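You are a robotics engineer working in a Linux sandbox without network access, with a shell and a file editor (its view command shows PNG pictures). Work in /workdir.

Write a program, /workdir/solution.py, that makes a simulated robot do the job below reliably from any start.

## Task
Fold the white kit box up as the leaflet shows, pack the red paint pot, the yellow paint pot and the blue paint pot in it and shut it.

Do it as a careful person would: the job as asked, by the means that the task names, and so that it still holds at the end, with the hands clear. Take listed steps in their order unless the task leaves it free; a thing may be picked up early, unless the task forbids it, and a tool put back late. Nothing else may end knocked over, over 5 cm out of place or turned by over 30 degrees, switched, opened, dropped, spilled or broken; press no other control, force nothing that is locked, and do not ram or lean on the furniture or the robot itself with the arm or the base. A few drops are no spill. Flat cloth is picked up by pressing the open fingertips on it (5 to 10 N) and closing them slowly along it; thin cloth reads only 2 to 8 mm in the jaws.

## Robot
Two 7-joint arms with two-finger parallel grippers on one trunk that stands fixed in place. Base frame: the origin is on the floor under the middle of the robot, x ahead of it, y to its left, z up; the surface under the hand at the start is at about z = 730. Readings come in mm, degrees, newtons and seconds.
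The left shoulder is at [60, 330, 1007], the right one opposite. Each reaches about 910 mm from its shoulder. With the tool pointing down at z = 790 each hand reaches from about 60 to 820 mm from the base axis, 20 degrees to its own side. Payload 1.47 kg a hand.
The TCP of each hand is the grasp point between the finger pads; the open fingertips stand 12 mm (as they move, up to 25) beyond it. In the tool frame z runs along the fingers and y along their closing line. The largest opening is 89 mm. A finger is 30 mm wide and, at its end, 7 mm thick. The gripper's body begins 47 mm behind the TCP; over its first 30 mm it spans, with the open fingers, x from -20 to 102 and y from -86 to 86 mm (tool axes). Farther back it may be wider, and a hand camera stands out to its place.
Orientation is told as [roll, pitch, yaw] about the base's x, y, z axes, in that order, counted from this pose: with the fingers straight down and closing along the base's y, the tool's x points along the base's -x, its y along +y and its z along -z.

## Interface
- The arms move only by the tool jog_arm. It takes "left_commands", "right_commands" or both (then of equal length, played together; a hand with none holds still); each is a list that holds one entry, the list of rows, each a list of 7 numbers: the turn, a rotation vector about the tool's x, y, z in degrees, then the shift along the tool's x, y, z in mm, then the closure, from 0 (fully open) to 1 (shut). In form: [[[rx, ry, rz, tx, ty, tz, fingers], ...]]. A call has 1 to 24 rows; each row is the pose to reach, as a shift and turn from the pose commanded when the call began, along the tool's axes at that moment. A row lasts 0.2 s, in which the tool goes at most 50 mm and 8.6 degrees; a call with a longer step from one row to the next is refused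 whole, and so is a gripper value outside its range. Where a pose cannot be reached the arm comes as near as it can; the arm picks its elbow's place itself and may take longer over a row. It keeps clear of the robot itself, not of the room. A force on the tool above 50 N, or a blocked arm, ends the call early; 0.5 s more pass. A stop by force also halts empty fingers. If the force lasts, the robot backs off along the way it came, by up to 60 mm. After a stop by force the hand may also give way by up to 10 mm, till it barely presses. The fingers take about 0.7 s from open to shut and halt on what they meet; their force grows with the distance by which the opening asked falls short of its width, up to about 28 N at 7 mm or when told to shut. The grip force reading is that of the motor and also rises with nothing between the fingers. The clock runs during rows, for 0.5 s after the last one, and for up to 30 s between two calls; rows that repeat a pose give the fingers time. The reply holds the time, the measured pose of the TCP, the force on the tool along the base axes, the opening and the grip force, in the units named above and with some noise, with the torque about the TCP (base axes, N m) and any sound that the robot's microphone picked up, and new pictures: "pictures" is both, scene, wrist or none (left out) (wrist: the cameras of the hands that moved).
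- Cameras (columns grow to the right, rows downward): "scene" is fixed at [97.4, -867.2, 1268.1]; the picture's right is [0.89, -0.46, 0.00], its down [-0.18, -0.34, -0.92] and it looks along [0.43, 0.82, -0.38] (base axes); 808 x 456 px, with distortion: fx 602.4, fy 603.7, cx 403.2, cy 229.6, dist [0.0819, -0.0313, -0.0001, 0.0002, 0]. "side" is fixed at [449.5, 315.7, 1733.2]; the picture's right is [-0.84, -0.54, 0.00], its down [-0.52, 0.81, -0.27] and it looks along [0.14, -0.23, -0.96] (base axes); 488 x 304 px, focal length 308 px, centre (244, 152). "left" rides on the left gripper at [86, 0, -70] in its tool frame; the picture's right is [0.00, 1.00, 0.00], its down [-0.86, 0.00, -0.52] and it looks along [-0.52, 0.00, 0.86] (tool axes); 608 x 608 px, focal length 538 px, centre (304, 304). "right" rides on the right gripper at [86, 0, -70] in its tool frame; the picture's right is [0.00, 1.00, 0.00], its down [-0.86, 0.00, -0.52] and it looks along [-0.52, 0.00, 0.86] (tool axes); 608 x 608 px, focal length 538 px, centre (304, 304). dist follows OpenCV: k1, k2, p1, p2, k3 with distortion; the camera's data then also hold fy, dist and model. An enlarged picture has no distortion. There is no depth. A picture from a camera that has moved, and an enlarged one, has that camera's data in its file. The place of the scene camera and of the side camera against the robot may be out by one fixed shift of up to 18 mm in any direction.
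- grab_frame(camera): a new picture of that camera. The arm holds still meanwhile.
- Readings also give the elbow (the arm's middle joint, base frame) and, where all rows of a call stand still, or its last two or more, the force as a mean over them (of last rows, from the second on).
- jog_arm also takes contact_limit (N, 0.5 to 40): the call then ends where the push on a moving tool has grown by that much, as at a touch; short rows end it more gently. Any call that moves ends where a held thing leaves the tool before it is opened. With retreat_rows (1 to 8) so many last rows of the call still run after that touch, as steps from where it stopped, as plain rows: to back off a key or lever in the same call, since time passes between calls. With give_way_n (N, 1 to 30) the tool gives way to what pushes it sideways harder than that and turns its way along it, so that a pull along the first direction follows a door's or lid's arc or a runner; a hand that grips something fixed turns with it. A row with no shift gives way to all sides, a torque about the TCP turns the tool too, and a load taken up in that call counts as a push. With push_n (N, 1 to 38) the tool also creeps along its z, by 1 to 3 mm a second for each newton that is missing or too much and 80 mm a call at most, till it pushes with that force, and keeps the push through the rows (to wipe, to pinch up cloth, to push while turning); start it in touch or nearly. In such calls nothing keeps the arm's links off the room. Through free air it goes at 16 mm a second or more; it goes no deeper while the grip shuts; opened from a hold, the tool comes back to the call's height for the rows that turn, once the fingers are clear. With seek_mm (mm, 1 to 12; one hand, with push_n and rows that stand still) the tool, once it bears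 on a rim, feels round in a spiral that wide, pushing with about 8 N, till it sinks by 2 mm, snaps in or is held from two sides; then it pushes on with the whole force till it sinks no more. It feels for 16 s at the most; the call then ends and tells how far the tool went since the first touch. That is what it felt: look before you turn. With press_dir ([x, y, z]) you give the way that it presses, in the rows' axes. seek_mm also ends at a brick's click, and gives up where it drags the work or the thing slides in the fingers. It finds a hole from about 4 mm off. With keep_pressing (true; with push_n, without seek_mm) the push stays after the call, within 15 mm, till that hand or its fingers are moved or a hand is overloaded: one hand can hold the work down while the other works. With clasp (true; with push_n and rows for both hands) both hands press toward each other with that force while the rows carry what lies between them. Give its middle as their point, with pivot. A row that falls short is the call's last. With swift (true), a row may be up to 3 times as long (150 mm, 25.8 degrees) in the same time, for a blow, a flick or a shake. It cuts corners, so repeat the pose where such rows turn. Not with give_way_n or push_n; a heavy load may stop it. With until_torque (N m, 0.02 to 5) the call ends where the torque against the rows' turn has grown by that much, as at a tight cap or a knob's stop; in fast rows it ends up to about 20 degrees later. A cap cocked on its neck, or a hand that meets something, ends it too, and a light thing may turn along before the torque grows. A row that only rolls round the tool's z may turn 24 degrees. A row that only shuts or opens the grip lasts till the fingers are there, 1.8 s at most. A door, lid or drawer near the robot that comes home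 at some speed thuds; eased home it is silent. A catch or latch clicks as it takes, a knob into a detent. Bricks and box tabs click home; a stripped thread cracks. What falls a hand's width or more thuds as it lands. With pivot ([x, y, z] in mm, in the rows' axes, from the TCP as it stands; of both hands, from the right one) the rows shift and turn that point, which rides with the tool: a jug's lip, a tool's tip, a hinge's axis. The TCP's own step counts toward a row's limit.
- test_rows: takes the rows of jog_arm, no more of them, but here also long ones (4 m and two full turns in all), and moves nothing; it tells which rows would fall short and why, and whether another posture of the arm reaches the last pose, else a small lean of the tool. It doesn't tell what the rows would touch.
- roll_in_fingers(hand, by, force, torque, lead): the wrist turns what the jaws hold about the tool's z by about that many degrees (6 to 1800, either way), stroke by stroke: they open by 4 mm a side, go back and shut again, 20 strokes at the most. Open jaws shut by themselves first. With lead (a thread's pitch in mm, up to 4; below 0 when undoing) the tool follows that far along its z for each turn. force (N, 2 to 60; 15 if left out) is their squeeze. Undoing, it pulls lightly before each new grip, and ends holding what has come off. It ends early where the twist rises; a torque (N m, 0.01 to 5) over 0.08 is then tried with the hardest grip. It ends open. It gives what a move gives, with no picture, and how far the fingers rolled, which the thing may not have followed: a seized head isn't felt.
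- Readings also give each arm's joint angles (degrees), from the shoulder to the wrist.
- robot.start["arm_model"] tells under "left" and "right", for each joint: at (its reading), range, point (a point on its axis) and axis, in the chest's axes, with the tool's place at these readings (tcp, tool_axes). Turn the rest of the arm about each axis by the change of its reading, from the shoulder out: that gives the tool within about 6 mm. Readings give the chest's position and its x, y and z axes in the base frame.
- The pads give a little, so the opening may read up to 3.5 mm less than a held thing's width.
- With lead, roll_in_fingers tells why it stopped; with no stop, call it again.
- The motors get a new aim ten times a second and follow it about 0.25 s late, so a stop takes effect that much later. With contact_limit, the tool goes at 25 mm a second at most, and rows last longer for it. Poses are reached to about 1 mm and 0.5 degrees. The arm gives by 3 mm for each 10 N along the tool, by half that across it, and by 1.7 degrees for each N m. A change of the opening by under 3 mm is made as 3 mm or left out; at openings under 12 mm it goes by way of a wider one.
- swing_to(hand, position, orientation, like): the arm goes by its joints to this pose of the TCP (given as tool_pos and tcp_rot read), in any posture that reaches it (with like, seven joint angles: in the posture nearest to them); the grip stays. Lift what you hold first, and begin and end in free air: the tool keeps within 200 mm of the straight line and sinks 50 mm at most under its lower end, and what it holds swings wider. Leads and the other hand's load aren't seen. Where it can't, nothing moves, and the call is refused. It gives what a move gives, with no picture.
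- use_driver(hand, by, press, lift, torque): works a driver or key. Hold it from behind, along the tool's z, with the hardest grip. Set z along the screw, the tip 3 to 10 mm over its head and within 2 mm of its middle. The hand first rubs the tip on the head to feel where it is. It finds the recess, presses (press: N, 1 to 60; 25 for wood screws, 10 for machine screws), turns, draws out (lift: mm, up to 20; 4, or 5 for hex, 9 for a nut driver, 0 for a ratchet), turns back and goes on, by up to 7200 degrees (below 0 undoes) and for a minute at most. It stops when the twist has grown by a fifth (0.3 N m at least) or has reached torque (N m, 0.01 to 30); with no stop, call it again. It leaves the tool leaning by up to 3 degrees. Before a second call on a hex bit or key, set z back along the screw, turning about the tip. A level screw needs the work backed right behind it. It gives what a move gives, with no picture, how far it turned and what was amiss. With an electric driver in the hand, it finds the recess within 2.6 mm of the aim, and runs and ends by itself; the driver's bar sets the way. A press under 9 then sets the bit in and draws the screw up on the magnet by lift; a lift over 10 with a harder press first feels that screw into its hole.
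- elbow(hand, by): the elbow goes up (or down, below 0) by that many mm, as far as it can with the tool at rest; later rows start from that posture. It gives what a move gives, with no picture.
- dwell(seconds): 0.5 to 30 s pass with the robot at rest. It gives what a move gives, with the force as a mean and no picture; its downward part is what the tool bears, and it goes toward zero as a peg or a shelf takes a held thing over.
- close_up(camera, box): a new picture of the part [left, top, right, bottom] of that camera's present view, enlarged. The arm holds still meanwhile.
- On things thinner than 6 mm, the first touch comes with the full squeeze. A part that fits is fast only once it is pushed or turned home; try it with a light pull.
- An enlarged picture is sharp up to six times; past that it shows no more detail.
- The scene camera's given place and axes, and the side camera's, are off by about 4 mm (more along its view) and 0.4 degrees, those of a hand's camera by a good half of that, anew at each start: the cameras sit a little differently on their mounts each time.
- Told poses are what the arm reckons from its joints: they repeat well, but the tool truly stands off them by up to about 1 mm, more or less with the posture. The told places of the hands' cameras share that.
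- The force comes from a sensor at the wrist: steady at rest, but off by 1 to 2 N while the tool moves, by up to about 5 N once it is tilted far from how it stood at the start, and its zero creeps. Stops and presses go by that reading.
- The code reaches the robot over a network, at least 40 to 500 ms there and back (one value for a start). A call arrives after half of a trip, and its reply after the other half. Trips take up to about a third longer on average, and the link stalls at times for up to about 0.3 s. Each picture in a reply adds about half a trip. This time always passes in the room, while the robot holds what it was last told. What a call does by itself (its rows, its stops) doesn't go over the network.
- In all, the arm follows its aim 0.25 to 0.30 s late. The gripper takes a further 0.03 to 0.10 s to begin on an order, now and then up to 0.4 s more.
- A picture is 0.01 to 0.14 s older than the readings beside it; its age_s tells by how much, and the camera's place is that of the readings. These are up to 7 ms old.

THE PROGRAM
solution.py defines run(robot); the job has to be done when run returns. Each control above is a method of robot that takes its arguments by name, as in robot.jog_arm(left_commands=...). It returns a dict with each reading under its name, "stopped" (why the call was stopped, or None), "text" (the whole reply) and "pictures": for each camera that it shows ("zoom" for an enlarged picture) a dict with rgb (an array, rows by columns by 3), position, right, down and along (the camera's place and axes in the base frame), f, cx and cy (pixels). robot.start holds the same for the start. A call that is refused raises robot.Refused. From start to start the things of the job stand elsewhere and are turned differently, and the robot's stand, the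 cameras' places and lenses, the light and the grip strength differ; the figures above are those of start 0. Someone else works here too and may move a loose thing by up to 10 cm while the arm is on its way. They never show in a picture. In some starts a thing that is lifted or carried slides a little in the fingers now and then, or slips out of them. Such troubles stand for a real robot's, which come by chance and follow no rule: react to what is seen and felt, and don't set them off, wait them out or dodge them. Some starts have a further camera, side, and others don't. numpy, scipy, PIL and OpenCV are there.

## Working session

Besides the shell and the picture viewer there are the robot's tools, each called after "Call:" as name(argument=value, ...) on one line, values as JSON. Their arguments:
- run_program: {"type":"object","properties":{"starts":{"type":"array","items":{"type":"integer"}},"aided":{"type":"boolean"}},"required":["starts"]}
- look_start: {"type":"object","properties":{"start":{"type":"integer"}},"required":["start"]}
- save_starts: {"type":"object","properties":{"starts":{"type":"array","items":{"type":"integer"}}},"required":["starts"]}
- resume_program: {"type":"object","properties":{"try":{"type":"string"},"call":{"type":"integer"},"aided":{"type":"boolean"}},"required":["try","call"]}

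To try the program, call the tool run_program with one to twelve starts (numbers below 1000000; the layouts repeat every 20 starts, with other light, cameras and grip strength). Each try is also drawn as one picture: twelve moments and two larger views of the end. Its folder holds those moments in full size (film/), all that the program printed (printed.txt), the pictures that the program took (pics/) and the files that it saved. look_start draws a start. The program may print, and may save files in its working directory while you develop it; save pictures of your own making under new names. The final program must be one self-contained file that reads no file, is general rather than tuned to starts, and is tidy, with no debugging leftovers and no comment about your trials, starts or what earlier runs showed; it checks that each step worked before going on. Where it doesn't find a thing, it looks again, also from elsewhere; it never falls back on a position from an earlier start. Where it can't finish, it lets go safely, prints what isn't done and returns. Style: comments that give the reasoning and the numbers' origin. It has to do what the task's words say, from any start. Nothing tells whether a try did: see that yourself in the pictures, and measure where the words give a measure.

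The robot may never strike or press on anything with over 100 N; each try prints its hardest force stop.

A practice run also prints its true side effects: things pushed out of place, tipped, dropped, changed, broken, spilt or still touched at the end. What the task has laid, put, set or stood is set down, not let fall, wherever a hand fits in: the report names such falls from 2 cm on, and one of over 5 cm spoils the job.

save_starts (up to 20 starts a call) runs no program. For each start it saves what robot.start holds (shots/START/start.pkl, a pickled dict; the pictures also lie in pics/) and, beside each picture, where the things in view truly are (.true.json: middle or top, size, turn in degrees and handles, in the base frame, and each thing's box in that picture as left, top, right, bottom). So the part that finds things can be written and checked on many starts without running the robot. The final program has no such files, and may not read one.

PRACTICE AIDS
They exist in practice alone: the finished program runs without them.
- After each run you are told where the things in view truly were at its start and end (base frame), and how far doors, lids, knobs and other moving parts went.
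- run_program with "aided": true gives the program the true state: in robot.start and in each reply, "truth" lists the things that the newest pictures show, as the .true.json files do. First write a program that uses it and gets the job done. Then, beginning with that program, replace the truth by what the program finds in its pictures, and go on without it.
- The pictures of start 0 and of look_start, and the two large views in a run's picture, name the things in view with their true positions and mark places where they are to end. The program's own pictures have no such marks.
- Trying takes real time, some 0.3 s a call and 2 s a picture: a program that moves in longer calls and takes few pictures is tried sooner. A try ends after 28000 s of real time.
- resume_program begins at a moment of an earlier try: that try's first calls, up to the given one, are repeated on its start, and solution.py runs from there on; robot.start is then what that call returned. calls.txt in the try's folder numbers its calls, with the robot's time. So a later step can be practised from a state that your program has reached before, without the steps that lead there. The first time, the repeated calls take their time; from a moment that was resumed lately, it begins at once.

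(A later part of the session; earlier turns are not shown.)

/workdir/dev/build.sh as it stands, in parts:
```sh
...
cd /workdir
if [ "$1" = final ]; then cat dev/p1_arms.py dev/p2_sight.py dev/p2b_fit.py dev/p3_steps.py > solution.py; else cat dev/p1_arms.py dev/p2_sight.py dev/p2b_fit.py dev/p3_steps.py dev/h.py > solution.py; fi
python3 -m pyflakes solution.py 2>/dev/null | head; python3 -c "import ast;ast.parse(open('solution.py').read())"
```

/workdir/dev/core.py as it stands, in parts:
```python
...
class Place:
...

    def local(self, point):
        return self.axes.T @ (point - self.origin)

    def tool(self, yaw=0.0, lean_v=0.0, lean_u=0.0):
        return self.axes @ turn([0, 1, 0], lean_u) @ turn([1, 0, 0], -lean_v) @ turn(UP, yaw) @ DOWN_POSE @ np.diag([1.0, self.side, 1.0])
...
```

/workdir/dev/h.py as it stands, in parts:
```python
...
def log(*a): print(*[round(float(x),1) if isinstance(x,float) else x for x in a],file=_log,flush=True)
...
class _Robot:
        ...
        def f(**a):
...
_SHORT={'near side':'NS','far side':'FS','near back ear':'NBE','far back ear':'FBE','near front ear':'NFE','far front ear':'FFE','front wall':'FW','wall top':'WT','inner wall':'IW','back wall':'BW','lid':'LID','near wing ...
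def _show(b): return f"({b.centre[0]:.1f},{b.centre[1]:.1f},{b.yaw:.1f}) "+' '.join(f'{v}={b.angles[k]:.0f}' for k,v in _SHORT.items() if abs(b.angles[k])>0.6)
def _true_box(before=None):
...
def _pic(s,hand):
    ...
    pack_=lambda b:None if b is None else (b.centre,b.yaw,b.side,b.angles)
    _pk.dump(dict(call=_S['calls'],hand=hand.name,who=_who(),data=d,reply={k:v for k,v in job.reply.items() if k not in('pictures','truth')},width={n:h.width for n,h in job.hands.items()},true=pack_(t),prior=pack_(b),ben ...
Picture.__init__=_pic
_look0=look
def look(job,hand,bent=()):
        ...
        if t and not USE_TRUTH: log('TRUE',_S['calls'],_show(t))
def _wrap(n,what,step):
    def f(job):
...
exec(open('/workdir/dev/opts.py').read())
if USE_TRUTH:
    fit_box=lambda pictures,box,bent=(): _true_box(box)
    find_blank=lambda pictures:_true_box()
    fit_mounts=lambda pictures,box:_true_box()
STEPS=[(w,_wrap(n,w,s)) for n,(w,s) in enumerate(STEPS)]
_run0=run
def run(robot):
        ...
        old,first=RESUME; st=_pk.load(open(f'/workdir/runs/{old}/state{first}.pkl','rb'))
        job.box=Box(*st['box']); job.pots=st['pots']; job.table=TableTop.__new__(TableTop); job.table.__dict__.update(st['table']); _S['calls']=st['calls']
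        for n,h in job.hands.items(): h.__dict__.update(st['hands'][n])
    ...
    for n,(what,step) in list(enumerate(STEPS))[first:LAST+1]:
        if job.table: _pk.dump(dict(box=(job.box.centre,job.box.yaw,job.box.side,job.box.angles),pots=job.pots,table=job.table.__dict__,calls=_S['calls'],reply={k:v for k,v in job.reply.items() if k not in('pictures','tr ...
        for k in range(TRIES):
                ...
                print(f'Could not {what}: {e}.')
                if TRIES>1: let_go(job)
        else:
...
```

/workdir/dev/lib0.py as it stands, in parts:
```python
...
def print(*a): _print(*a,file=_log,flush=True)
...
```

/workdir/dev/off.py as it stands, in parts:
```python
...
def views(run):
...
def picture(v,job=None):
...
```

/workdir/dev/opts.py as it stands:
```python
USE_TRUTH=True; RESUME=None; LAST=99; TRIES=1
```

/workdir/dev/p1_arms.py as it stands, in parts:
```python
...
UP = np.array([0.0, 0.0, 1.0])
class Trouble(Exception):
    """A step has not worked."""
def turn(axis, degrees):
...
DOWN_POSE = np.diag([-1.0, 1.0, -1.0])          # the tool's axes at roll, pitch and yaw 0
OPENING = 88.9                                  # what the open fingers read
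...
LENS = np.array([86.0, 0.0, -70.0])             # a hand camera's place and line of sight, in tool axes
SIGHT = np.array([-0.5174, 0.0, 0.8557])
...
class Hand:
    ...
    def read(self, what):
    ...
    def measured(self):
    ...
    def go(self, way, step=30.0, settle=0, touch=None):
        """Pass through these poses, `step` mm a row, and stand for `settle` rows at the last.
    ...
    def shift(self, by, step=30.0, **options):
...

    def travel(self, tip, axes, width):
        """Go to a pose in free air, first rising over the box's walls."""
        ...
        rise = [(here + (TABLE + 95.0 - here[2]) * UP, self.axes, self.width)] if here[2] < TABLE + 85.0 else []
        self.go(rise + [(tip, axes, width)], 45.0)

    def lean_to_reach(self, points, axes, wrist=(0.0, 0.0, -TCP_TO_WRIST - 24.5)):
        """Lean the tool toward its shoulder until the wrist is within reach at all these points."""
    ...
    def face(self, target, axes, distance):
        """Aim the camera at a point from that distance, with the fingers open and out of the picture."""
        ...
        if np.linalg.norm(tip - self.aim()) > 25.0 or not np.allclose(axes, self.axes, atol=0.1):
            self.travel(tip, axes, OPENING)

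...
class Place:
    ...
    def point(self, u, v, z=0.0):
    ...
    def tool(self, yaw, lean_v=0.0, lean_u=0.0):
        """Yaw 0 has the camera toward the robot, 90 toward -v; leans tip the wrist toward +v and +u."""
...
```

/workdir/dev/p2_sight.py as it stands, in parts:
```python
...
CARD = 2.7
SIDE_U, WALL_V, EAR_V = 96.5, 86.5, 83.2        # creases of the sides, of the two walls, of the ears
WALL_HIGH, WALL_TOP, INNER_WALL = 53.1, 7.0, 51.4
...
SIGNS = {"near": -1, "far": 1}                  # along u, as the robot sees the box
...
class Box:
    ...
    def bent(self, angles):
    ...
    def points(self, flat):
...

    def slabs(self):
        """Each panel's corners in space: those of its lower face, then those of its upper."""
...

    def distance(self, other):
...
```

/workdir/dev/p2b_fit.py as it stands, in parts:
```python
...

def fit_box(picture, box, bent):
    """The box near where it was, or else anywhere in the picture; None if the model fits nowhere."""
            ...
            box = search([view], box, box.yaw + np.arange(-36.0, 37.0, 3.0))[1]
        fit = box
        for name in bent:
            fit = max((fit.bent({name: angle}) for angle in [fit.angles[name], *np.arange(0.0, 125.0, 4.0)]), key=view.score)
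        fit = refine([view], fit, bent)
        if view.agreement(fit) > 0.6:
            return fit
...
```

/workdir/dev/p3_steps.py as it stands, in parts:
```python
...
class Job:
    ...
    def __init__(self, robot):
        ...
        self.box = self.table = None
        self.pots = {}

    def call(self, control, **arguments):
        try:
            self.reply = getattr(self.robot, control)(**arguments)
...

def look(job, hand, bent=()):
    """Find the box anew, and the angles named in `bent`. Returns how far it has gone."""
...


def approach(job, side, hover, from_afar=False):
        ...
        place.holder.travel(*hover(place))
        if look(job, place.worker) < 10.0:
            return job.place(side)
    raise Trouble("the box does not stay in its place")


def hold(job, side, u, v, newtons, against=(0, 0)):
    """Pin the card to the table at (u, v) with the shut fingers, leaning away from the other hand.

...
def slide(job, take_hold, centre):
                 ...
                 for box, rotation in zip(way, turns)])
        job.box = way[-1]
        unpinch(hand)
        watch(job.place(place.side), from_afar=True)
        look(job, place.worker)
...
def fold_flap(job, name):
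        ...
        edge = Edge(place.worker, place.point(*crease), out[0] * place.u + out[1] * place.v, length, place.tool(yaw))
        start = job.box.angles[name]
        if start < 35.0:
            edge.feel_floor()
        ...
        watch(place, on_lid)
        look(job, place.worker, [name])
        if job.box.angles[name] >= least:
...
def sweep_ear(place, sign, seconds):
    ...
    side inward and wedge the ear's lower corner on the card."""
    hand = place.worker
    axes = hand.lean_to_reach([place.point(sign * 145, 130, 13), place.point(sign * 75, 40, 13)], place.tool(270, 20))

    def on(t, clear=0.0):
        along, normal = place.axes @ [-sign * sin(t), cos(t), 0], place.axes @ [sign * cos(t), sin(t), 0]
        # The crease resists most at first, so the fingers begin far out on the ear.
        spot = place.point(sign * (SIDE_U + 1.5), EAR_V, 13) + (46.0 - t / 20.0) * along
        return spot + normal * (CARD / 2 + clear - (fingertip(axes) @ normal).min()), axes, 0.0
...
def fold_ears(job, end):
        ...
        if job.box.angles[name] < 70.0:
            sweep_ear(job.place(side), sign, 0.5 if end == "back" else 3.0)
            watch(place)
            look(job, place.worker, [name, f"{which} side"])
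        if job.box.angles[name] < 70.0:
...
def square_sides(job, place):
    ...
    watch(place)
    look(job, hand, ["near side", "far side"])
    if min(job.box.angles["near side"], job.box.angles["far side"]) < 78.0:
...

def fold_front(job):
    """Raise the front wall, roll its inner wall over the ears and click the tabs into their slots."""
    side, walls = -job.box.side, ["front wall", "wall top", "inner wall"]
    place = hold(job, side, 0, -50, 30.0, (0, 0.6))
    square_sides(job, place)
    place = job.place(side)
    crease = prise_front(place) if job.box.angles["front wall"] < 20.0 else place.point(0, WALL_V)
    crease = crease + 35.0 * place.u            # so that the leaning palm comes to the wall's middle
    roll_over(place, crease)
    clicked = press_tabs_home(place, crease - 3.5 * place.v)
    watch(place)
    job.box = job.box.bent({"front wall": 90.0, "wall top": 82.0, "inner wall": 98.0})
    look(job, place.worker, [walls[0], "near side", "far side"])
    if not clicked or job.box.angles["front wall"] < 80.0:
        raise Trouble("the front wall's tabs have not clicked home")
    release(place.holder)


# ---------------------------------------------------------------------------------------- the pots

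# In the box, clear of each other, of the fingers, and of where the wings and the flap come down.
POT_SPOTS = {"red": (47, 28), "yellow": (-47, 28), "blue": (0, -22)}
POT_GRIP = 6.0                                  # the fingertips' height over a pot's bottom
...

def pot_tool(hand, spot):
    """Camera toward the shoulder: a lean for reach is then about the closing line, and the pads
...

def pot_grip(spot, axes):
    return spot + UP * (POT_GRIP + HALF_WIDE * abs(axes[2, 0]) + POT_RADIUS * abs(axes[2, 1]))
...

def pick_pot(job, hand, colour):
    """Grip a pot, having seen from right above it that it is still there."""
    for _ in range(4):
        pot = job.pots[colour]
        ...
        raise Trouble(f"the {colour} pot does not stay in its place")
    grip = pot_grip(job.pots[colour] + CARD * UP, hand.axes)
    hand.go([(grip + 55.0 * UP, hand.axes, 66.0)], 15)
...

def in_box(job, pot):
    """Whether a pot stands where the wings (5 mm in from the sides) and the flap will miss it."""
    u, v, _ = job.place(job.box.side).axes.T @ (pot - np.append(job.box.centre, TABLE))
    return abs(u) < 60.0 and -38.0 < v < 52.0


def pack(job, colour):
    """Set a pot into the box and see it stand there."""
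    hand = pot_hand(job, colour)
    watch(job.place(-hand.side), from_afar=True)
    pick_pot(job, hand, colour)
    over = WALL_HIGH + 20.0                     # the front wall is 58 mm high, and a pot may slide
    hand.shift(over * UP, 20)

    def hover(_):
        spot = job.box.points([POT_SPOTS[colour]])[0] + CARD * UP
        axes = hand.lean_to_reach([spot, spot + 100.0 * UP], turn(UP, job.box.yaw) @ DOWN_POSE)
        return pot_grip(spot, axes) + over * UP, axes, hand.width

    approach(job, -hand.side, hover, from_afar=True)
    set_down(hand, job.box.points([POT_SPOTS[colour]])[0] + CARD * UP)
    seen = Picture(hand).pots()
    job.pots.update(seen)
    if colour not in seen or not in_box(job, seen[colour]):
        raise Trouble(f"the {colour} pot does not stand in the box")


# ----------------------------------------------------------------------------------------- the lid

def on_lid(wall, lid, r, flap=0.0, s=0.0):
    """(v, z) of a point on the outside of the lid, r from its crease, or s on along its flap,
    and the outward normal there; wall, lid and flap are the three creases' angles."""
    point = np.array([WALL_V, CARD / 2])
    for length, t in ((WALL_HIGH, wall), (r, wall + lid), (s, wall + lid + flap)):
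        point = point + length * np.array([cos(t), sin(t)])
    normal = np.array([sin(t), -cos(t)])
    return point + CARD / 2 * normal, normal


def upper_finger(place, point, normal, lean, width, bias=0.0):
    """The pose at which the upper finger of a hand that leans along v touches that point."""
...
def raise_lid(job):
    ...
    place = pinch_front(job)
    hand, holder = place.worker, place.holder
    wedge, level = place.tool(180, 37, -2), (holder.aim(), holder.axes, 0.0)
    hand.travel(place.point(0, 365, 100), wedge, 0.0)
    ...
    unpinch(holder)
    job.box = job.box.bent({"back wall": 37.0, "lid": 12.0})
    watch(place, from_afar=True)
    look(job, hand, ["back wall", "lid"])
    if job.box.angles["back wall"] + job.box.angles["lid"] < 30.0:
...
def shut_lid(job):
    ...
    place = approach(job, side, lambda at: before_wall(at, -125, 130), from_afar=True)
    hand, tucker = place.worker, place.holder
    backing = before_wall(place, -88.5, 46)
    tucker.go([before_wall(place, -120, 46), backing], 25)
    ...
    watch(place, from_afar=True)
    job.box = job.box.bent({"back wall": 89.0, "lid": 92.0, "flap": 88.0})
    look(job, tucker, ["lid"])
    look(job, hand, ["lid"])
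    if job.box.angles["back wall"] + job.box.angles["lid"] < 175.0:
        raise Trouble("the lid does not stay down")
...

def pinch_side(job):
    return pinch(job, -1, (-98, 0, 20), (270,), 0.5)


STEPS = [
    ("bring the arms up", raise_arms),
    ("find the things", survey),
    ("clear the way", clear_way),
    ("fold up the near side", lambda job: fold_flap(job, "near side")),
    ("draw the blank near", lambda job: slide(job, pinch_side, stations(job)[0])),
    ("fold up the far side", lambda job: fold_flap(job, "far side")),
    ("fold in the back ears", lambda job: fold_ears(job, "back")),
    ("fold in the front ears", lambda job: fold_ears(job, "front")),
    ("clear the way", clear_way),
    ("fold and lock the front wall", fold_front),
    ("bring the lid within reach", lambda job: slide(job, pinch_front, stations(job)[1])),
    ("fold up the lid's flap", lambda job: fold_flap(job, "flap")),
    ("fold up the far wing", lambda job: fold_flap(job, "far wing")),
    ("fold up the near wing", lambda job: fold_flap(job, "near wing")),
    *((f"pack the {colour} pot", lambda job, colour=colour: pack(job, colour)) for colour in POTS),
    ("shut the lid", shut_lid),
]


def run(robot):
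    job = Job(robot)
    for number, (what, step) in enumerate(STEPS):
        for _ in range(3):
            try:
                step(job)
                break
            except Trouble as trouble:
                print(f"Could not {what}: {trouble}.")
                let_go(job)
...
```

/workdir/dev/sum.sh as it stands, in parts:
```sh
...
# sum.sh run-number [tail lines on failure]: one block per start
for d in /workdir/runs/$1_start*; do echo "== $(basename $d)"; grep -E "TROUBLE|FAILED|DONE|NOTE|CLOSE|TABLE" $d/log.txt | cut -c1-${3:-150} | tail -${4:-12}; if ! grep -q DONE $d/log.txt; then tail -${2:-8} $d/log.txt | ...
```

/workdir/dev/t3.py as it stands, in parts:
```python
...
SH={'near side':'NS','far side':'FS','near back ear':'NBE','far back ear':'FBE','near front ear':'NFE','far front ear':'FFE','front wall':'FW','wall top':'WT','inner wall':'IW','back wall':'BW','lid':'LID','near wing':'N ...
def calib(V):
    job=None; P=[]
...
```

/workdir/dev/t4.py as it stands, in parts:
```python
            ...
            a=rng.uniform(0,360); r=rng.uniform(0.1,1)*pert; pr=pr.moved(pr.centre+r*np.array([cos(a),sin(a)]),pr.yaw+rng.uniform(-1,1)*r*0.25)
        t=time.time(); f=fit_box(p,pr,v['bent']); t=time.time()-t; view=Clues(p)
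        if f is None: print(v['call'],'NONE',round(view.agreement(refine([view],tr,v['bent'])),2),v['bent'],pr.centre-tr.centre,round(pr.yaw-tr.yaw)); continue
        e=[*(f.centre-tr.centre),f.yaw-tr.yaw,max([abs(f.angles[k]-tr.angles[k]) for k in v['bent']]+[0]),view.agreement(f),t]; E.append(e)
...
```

View /workdir/dev/v.png

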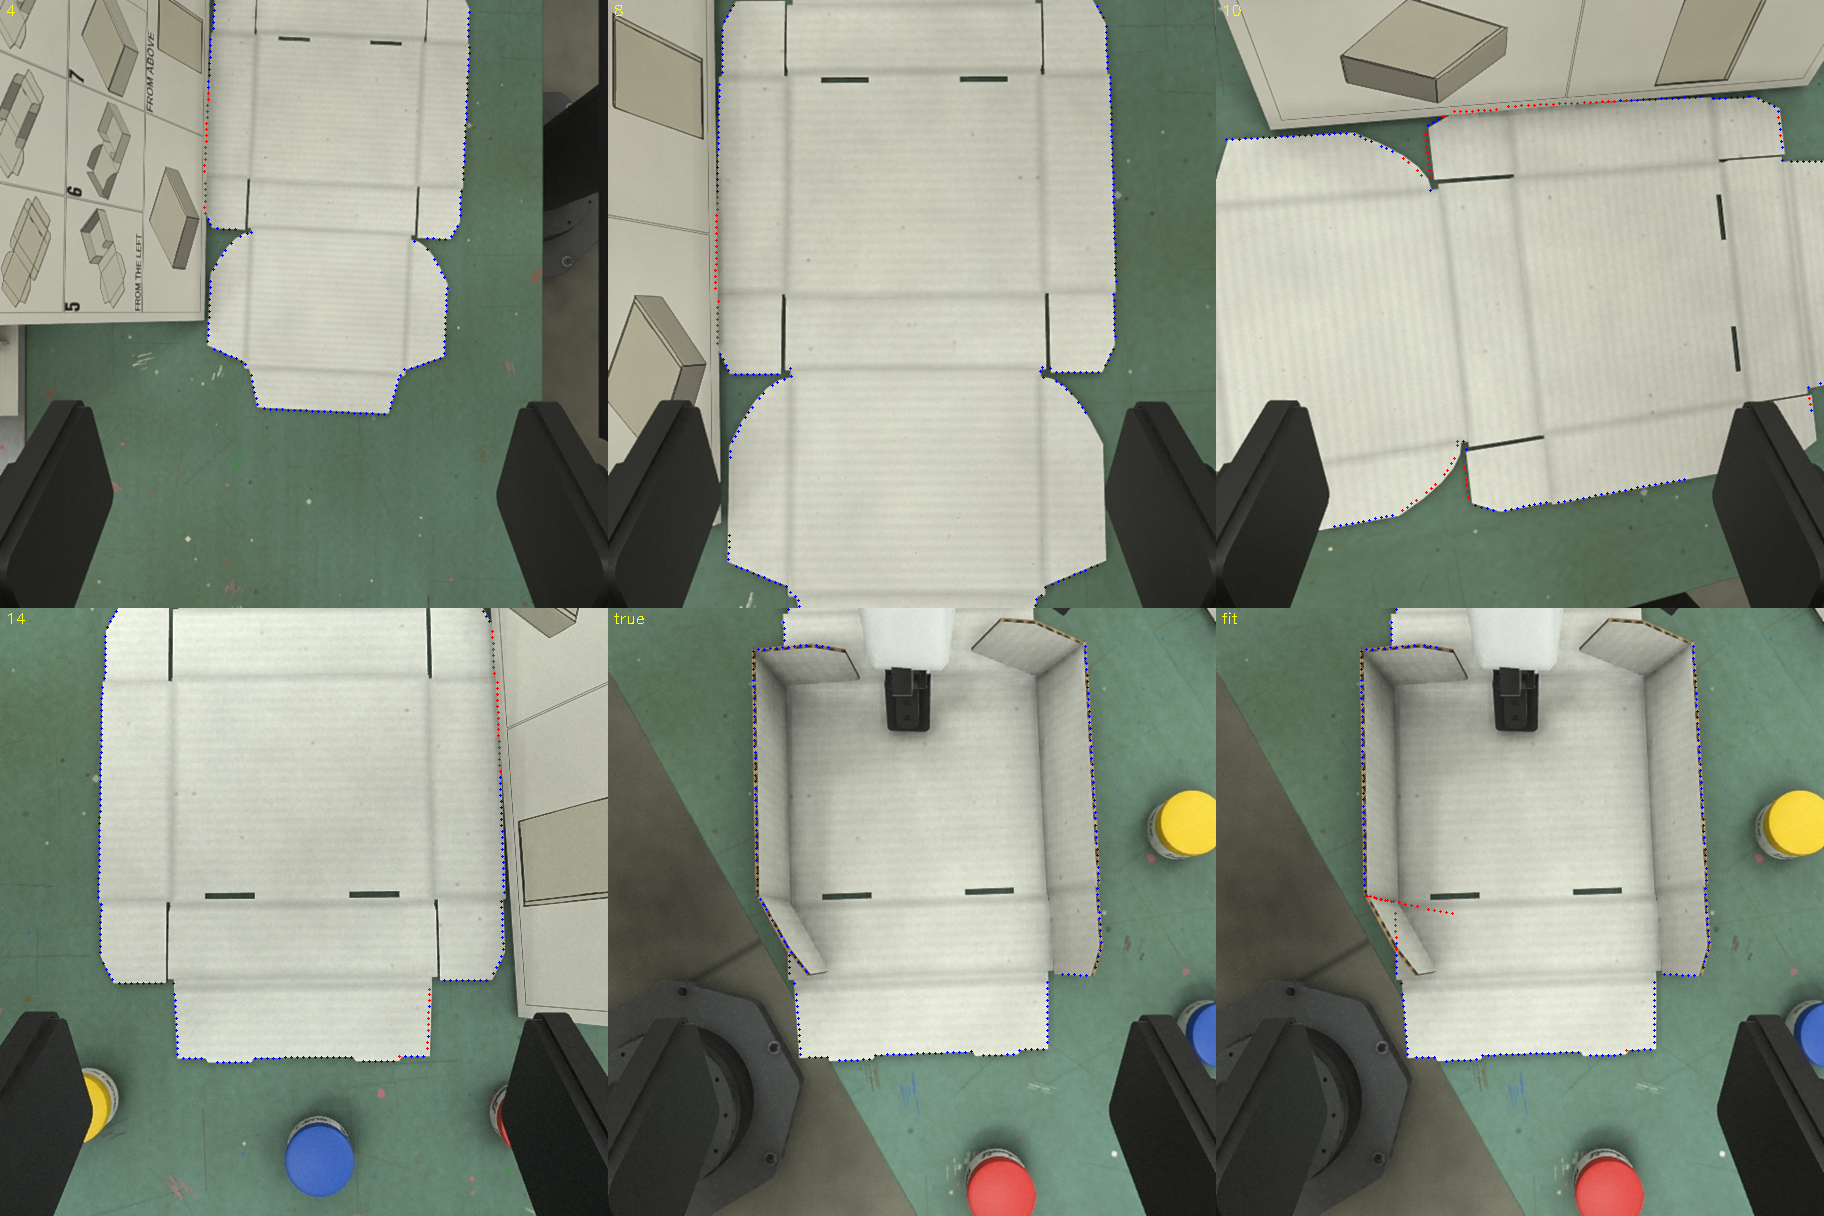

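```bash
cd /workdir/dev && python3 - <<'E'
s=open('p2b_fit.py').read()
old=s[s.index("        fit = box\n"):s.index("        if view.agreement(fit) > 0.6")]
new='''        fit = refine([view], box)
        for name in bent:
            fit = max((fit.bent({name: angle}) for angle in [fit.angles[name], *np.arange(0.0, 125.0, 3.0)]), key=view.score)
        fit = refine([view], fit, bent)
'''
open('p2b_fit.py','w').write(s.replace(old,new))
E
cat > t6.py <<'E'
from t3 import *
np.set_printoptions(precision=2)
for run in ('037_start8','037_start6'):
  for v in views(run)[:14]:
    p=picture(v); tcp,ax=p.hand.measured(); print(v['call'],v['hand'],p.position-(tcp+ax@LENS),round(np.degrees(np.arccos(min(1,p.axes[2]@ax@SIGHT/np.linalg.norm(SIGHT)))),2),v['data'].get('age_s'),p.hand.read('joint angles').round())
E
python3 t6.py
```

```text
4 left [-0.1   0.83  1.35] 0.0 0.088 [  10.   14.  -38.   60.   42.  118. -101.]
6 right [-0.55 -0.4   0.57] 0.0 0.067 [ 21.   6. -28.  70.  35. 105. -87.]
8 left [-0.7  -0.39  0.14] 0.0 0.09 [  25.   -5.  -26.  118.   34.   73. -107.]
10 left [-0.66 -0.46  0.99] 0.0 0.068 [  9. -32.   4. 151.  18.  30.  -7.]
12 left [-0.    0.1   0.77] 0.09 0.08 [   9.   14.  -36.   60.   41.  118. -100.]
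14 right [-0.72  0.24  0.49] 0.54 0.088 [ 32.  -7. -13. 122.  38.  56. -88.]
16 right [-0.9   0.09  0.51] 0.66 0.082 [ 10. -24.  25. 143.   2.  27.  33.]
18 right [-0.53 -0.32  0.91] 0.0 0.073 [ 19.   6. -24.  70.  35. 105. -87.]
19 right [-0.53 -0.22  0.81] 0.0 0.065 [ 19.   6. -24.  70.  35. 105. -87.]
20 left [-0.48  0.12  1.11] 0.0 0.079 [   8.   14.  -36.   60.   41.  118. -100.]
21 right [-0.53 -0.22  0.81] 0.0 0.084 [ 19.   6. -24.  70.  35. 105. -87.]
24 left [-0.32  0.35  0.98] 0.0 0.088 [  23.   -4.  -24.  118.   35.   73. -107.]
28 left [-0.32  0.15  0.98] 0.0 0.083 [  23.   -4.  -24.  118.   35.   73. -107.]
55 left [0.16 0.45 1.18] 0.0 0.071 [  30.   -5.  -31.  118.   34.   72. -106.]
4 left [0.11 0.65 0.77] 0.0 0.018 [   5.   13.  -30.   60.   39.  117. -100.]
6 right [ 0.69 -0.86  0.91] 0.0 0.047 [ 21.   6. -27.  70.  35. 105. -87.]
8 left [-0.06  0.75  0.87] 0.0 0.045 [  -8.   42.  -24.   54.   46.  105. -119.]
10 left [-0.49  0.17  0.85] 0.29 0.039 [ 24.   2. -39. 116.  36.  42. -45.]
12 left [0.02 0.7  0.77] 0.07 0.02 [  14.   15.  -44.   59.   44.  119. -102.]
14 right [ 0.73  0.17 -0.01] 0.0 0.043 [ 39.  36. -13.  67.  42.  62. -71.]
16 right [0.36 0.19 0.81] 0.6 0.015 [ 82.  32. -49.  90.  16.  37.  36.]
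18 right [ 0.81 -0.17  0.52] 0.0 0.03 [ 49.  11. -63.  69.  43. 109. -91.]
19 right [ 0.91 -0.87  0.92] 0.0 0.027 [ 49.  11. -63.  69.  43. 109. -91.]
20 left [-0.06  0.72  0.91] 0.0 0.018 [  13.   15.  -44.   59.   44.  120. -101.]
21 right [ 1.11 -0.77  0.82] 0.0 0.028 [ 49.  11. -63.  69.  43. 109. -91.]
23 right [ 0.64 -0.33  0.3 ] 0.36 0.04 [  44.   50.  -29.   70.   24.   66. -175.]
35 left [0.04 0.82 0.91] 0.0 0.038 [  13.   15.  -43.   59.   44.  120. -101.]
37 right [ 0.13 -0.63  1.14] 0.0 0.019 [ 17.   6. -23.  70.  35. 105. -87.]
```

```bash
cd /workdir/dev && python3 - <<'E'
def sub(s,a,b):
    assert s.count(a)==1,(s.count(a),a); return s.replace(a,b)
s=open('p2b_fit.py').read()
s=s[:s.index("def fit_box(")]+'''def fit_box(picture, before, unsure):
    """The box near where it was, or else anywhere in the picture; None if the model fits nowhere.

    `unsure` has the creases to be measured, each with the angle that is expected of it."""
    view, box = Clues(picture), before.bent(unsure)
    for moved in (False, True):
        if moved:
            box = search([view], box, box.yaw + np.arange(-36.0, 37.0, 3.0))[1]
        fit = refine([view], box)
        fit = max(fit, fit.bent(before.angles), key=view.score)
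        for name in unsure:
            best = max((fit.bent({name: angle}) for angle in np.arange(0.0, 125.0, 3.0)), key=view.score)
            if view.score(best) > view.score(fit) + 100.0:      # a hidden panel is left as it is
                fit = best
        fit = refine([view], fit, list(unsure))
        if view.agreement(fit) > 0.6:
            return fit
    return None

'''
open('p2b_fit.py','w').write(s)

s=open('p1_arms.py').read()
s=sub(s,'''    def travel(self, tip, axes, width):''','''    def travel(self, tip, axes, width, settle=0):''')
s=sub(s,'''self.go(rise + [(tip, axes, width)], 45.0)''','''self.go(rise + [(tip, axes, width)], 45.0, settle)''')
s=sub(s,'''            self.travel(tip, axes, OPENING)''','''            self.travel(tip, axes, OPENING, settle=2)''')
open('p1_arms.py','w').write(s)

s=open('p3_steps.py').read()
s=sub(s,'''        self.pots = {}

''','''        self.pots = {}
        self.unsure = {}        # creases worked since the last look, and the angles expected of them

''')
s=s[:s.index("def look(")]+'''def look(job, hand):
    """Find the box anew, and measure the creases that have been worked. Returns how far it has gone."""
    before = job.box
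    box = fit_box(Picture(hand), before, job.unsure)
    if box is None:
        place = job.place(hand.side)
        hand.face(place.point(0, 60), place.tool(90, 42), 580.0)
        box = fit_box(Picture(hand), before, {**before.angles, **job.unsure})
    if box is None:
        raise Trouble("the box is not to be seen")
    job.box, job.unsure = box, {}
    return box.distance(before)


def approach(job, side, hover, from_afar=False):
    """Bring the holding hand to hover(place); the other sees that the box is still there then."""
    place = job.place(side)
    watch(place, from_afar)
    place.holder.travel(*hover(place))
    if look(job, place.worker) > 20.0:
        raise Trouble("the box has been moved")
    return job.place(side)


'''+s[s.index("def hold("):]
s=sub(s,'''    look(job, place.worker)
    return job.place(side)


def release''','''    if look(job, place.worker) > 20.0:
        raise Trouble("the box has been moved")
    return job.place(side)


def release''')
s=sub(s,'''        job.box = way[-1]
        unpinch(hand)''','''        job.box = way[-1]
        job.unsure = {name: job.box.angles[name] for name in ("near side", "far side")}
        unpinch(hand)''')
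s=sub(s,'''        start = job.box.angles[name]
''','''        start, job.unsure = job.box.angles[name], {name: least + 7.0}
''')
s=sub(s,"look(job, place.worker, [name])","look(job, place.worker)")
s=sub(s,'''            sweep_ear(job.place(side), sign, 0.5 if end == "back" else 3.0)
            watch(place)
            look(job, place.worker, [name, f"{which} side"])''','''            job.unsure = {f"{which} side": 76.0, name: 90.0}
            sweep_ear(job.place(side), sign, 0.5 if end == "back" else 3.0)
            watch(place)
            look(job, place.worker)''')
s=sub(s,'''    hand = place.worker
    for which, sign in SIGNS.items():
        out = sign * place.u
''','''    hand = place.worker
    for which, sign in SIGNS.items():
        if job.box.angles[f"{which} side"] > 81.0:
            continue
        job.unsure[f"{which} side"] = 85.0
        out = sign * place.u
''')
s=sub(s,'''look(job, hand, ["near side", "far side"])''','''look(job, hand)''')
s=s[:s.index("def fold_front(")]+'''def fold_front(job):
    """Raise the front wall, roll its inner wall over the ears and click the tabs into their slots."""
    side = -job.box.side
    square_sides(job, hold(job, side, 0, -50, 30.0, (0, 0.6)))
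    place = job.place(side)
    job.unsure = {"front wall": 60.0, "wall top": 40.0, "inner wall": 70.0}     # should the tabs not take
    crease = prise_front(place) if job.box.angles["front wall"] < 20.0 else place.point(0, WALL_V)
    crease = crease + 35.0 * place.u            # so that the leaning palm comes to the wall's middle
    roll_over(place, crease)
    if not press_tabs_home(place, crease - 3.5 * place.v):
        raise Trouble("the front wall's tabs have not clicked home")
    job.box = job.box.bent({"wall top": 80.0, "inner wall": 100.0, "near front ear": 90.0, "far front ear": 90.0})
    job.unsure = {"front wall": 90.0, "near side": 89.0, "far side": 89.0}
    watch(place)
    look(job, place.worker)
    if job.box.angles["front wall"] < 82.0:
        raise Trouble("the front wall does not stay up")
    release(place.holder)


'''+s[s.index("# ---------------------------------------------------------------------------------------- the pots"):]
s=sub(s,'''POT_SPOTS = {"red": (47, 28), "yellow": (-47, 28), "blue": (0, -22)}''','''# The last three are spares, for when a pot has come down elsewhere.
POT_SPOTS = ((47, 28), (-47, 28), (0, -22), (50, -22), (-50, -22), (0, 30))''')
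s=s[:s.index("def in_box(")]+'''def in_box(job, pot):
    """Whether a pot stands where the wings (5 mm in from the sides) and the flap will miss it."""
    u, v = job.box.local(pot)
    return abs(u) < 60.0 and -38.0 < v < 52.0


def free_spot(job, colour):
    """The first spot in the box with room for a pot and for the fingers before and behind it."""
    others = np.array([job.box.local(job.pots[other]) for other in POTS if other != colour])

    def room(spot):
        across, along = np.abs(others - spot).T
        return min(np.hypot(across, np.maximum(along - 20.0, 0.0)).min(), 2 * POT_RADIUS + 4.0)

    return max(POT_SPOTS, key=room)


def pack(job, colour):
    """Set a pot into the box and see it stand there."""
    hand = pot_hand(job, colour)
    watch(job.place(-hand.side), from_afar=True)
    hover_over(job, hand, colour)
    if in_box(job, job.pots[colour]):
        return
    pick_pot(job, hand, colour)
    over, spot = WALL_HIGH + 20.0, [free_spot(job, colour)]     # the front wall is 58 mm high, and a pot may slide
    hand.shift(over * UP, 20)
    for _ in range(3):
        goal = job.box.points(spot)[0] + CARD * UP
        axes = hand.lean_to_reach([goal, goal + 100.0 * UP], turn(UP, job.box.yaw) @ DOWN_POSE)
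        hand.go([(pot_grip(goal, axes) + over * UP, axes, hand.width)], 45.0)
        if look(job, job.place(-hand.side).worker) < 6.0:
            break
    set_down(hand, job.box.points(spot)[0] + CARD * UP)
    seen = Picture(hand).pots()
    job.pots.update(seen)
    if colour not in seen or not in_box(job, seen[colour]):
        raise Trouble(f"the {colour} pot does not stand in the box")


'''+s[s.index("# ----------------------------------------------------------------------------------------- the lid"):]
s=s[:s.index("def pick_pot(")]+'''def hover_over(job, hand, colour):
    """Bring the hand over a pot, and see from there that the pot has not been moved meanwhile."""
    for _ in range(4):
        pot = job.pots[colour]
        hand.travel(pot + 95.0 * UP, pot_tool(job, hand, pot), OPENING)
        seen = Picture(hand).pots()
        job.pots.update(seen)
        if colour not in seen:
            find_pots(job, [colour])
        elif np.linalg.norm(seen[colour] - pot) < 12.0:
            return
    raise Trouble(f"the {colour} pot does not stay in its place")


def pick_pot(job, hand, colour):
'''+s[s.index("    grip = pot_grip(job.pots[colour] + CARD * UP, hand.axes)"):]
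s=s[:s.index("def pot_tool(")]+'''def pot_tool(job, hand, spot):
    """Camera toward the shoulder: a lean for reach is then about the closing line, and the pads
    stay upright on the pot. In the box, the fingers close along the nearest wall."""
    out, (u, v) = spot - hand.shoulder, np.abs(job.box.local(spot))
    yaw = hand.side * max(hand.side * np.degrees(np.arctan2(out[1], out[0])) + 12.0, -10.0)
    if u < SIDE_U and v < WALL_V:
        yaw = job.box.yaw + (90.0 * hand.side if WALL_V - v < SIDE_U - u else 0.0)
    return hand.lean_to_reach([spot + 10.0 * UP, spot + 100.0 * UP], turn(UP, yaw) @ DOWN_POSE)


'''+s[s.index("def pot_grip("):]
s=sub(s,'''        pick_pot(job, hand, colour)
        hand.shift((POT_HIGH + 10.0) * UP, 20)
        axes = pot_tool(hand, spot)''','''        hover_over(job, hand, colour)
        pick_pot(job, hand, colour)
        hand.shift((POT_HIGH + 10.0) * UP, 20)
        axes = pot_tool(job, hand, spot)''')
s=sub(s,'''    job.box = job.box.bent({"back wall": 37.0, "lid": 12.0})
    watch(place, from_afar=True)
    look(job, hand, ["back wall", "lid"])''','''    watch(place, from_afar=True)
    look(job, hand)''')
s=sub(s,'''    hand, holder = place.worker, place.holder
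    wedge,''','''    hand, holder, job.unsure = place.worker, place.holder, {"back wall": 37.0, "lid": 12.0}
    wedge,''')
s=sub(s,'''    hand, tucker = place.worker, place.holder
''','''    hand, tucker, job.unsure = place.worker, place.holder, {"back wall": 88.0, "lid": 93.0, "flap": 86.0}
''')
s=sub(s,'''    job.box = job.box.bent({"back wall": 89.0, "lid": 92.0, "flap": 88.0})
    look(job, tucker, ["lid"])
    look(job, hand, ["lid"])
''','''    look(job, tucker)
''')
s=s[:s.index("def pinch_side(")]+'''def pinch_side(job):
    return pinch(job, -1, (-98, 0, 20), (270,), 0.5)


def at_station(station, step, *arguments):
    """The step, done with the box at that station; if it stands elsewhere, it is slid there."""
    def placed(job):
        centre = stations(job)[station]
        if job.box.distance(job.box.moved(centre, 0.0)) > 30.0:
            clear_way(job)
            slide(job, (pinch_side, pinch_front)[station], centre)
        step(job, *arguments)
    return placed


STEPS = [
    ("bring the arms up", raise_arms),
    ("find the things", survey),
    ("clear the way", clear_way),
    ("fold up the near side", lambda job: fold_flap(job, "near side")),
    ("fold up the far side", at_station(0, fold_flap, "far side")),
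    ("fold in the back ears", at_station(0, fold_ears, "back")),
    ("fold in the front ears", at_station(0, fold_ears, "front")),
    ("fold and lock the front wall", at_station(0, fold_front)),
    ("fold up the lid's flap", at_station(1, fold_flap, "flap")),
    ("fold up the far wing", at_station(1, fold_flap, "far wing")),
    ("fold up the near wing", at_station(1, fold_flap, "near wing")),
    *((f"pack the {colour} pot", lambda job, colour=colour: pack(job, colour)) for colour in POTS),
    ("shut the lid", at_station(1, shut_lid)),
]


'''+s[s.index("def run("):]
open('p3_steps.py','w').write(s)

s=open('p2_sight.py').read()
s=sub(s,'''    def slabs(self):''','''    def local(self, point):
        return (point[:2] - self.centre) @ turn(UP, self.yaw)[:2, :2] * [1, self.side]

    def slabs(self):''')
open('p2_sight.py','w').write(s)
E
grep -n "def clear_way" -A32 p3_steps.py | head -50
```

```text
543:def clear_way(job):
544-    """Set aside the pots that stand in the way of the folding."""
545-    for _ in range(7):
546-        overlook(job, 1)
547-        find_pots(job)
548-        from_work = clearance(1 - work_area(job))
549-        in_way = [colour for colour, pot in job.pots.items()
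550-                  if from_work[tuple(np.round(cells(pot)[::-1]).astype(int))] < POT_RADIUS + 10.0]
551-        if not in_way:
552-            return
553-        colour = in_way[0]
554-        hand = pot_hand(job, colour)
555-        # The nearest spot within easy reach that has room for the fingers all round.
556-        room = np.minimum(from_work, clearance(job.table.bare))
557-        for other in set(POTS) - {colour}:
558-            room = np.minimum(room, np.linalg.norm(PLAN - job.pots[other], axis=2) - POT_RADIUS - 10.0)
559-        reach = np.linalg.norm((PLAN - hand.shoulder)[..., :2], axis=2)
560-        cost = (np.linalg.norm(PLAN - job.pots[colour], axis=2) + 50.0 * np.maximum(55.0 - room, 0.0)
561-                + 5.0 * np.maximum(reach - 680.0, 0.0) + 5.0 * np.maximum(300.0 - reach, 0.0))
562-        spot = PLAN[np.unravel_index(cost.argmin(), cost.shape)]
563-        hover_over(job, hand, colour)
564-        pick_pot(job, hand, colour)
565-        hand.shift((POT_HIGH + 10.0) * UP, 20)
566-        axes = pot_tool(job, hand, spot)
567-        hand.go([(pot_grip(spot, axes) + (POT_HIGH + 10.0) * UP, axes, hand.width)])
568-        set_down(hand, spot)
569-    raise Trouble("there is no room for the pots")
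570-
571-
572-def in_box(job, pot):
573-    """Whether a pot stands where the wings (5 mm in from the sides) and the flap will miss it."""
574-    u, v = job.box.local(pot)
575-    return abs(u) < 60.0 and -38.0 < v < 52.0
```

```bash
cd /workdir/dev && python3 - <<'E'
def sub(s,a,b):
    assert s.count(a)==1,(s.count(a),a); return s.replace(a,b)
s=open('p3_steps.py').read()
s=sub(s,'''    ("fold and lock the front wall",''','''    ("keep the way clear", clear_way),
    ("fold and lock the front wall",''')
s=sub(s,'''        in_way = [colour for colour, pot in job.pots.items()
                  if from_work[''','''        in_way = [colour for colour, pot in job.pots.items() if not in_box(job, pot)
                  and from_work[''')
s=sub(s,'''    return abs(u) < 60.0 and -38.0 < v < 52.0''','''    return job.box.angles["front wall"] > 80.0 and abs(u) < 60.0 and -38.0 < v < 52.0''')
open('p3_steps.py','w').write(s)
s=open('h.py').read()
s=sub(s,"bent=list(f.f_locals.get('bent',()))","bent=dict(job.unsure)")
a=s.index("_look0=look"); b=s.index("def _wrap")
s=s[:a]+'''_fit0=fit_box
def fit_box(picture,before,unsure):
    t0=_time.process_time(); f=_fit0(picture,before,unsure); t=_true_box(before)
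    if f is None: log('LOOK',_S['calls'],'NONE', 'TRUE '+_show(t) if t else ''); return None
    if t is None: log('LOOK',_S['calls'],_show(f)); return f
    bad=np.linalg.norm(f.centre-t.centre)>3.5 or abs(f.yaw-t.yaw)>1.3 or any(abs(f.angles[k]-t.angles[k])>6 for k in unsure if k in _SHORT)
    log('LOOK',_S['calls'],_show(t),'err',f.centre-t.centre,round(f.yaw-t.yaw,1),*[f'{_SHORT[k]}:{f.angles[k]:.0f}' for k in unsure if k in _SHORT],'MISFIT' if bad else '')
    return t if bad and USE_TRUTH else f
'''+s[b:]
a=s.index("if USE_TRUTH:\n"); b=s.index("STEPS=[(w")
s=s[:a]+s[b:]
s=sub(s,"job.pots=st['pots'];","job.pots=st['pots']; job.unsure=st.get('unsure',{});")
s=sub(s,"pots=job.pots,table=","pots=job.pots,unsure=job.unsure,table=")
s=sub(s,"                if TRIES>1: let_go(job)","                if k<TRIES-1: let_go(job)")
open('h.py','w').write(s)
s=open('t3.py').read()
s=s.replace("fit_box(p,pr,v['bent'])","fit_box(p,pr,unsure(v))").replace("def calib(V):","def unsure(v): return v['bent'] if isinstance(v['bent'],dict) else {k:v['true'][3][k]//20*20+10 for k in v['bent'][::-1]}\ndef calib(V):").replace("tr,v['bent'])","tr,list(v['bent']))")
open('t3.py','w').write(s)
s=open('t4.py').read()
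s=s.replace("fit_box(p,pr,v['bent'])","fit_box(p,pr,unsure(v))").replace("tr,v['bent'])","tr,list(v['bent']))")
open('t4.py','w').write(s)
E
echo 'USE_TRUTH=True; RESUME=None; LAST=99; TRIES=2' > opts.py; sed -i 's/TROUBLE|FAILED|DONE|NOTE|CLOSE|TABLE/TROUBLE|FAILED|DONE|NOTE|CLOSE|MISFIT|NONE/' sum.sh; ./build.sh; python3 t4.py 036_start6,037_start16,037_start6 60 | grep -v "^blank\|^mounts"
```

```text
== 036_start6
76 r [-0.4  2.3 -0.1] ag 0.92  [-22.3  43.6]
21 looks; rms [0.42, 0.77, 0.1, 0.47, 0.9, 2.35]
== 037_start16
83 r [-0.9  1.9 -0.1] ag 0.94  [ 24.7 -16.7]
91 r [-0.5  2.2 -0.1] ag 0.93  [42.9  6.5]
19 looks; rms [0.64, 0.92, 0.21, 0.44, 0.92, 1.31]
== 037_start6
37 looks; rms [0.4, 0.57, 0.18, 0.49, 0.91, 1.17]
```

```bash
cd /workdir && (nohup sh -c 'for i in $(seq 40); do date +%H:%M; free -m | sed -n 2p; ps -eo rss,pcpu,cmd --sort=-rss | head -3 | cut -c1-100; sleep 90; done' > /tmp/mon.txt 2>&1 &) ; echo ok
```

```text
ok
```

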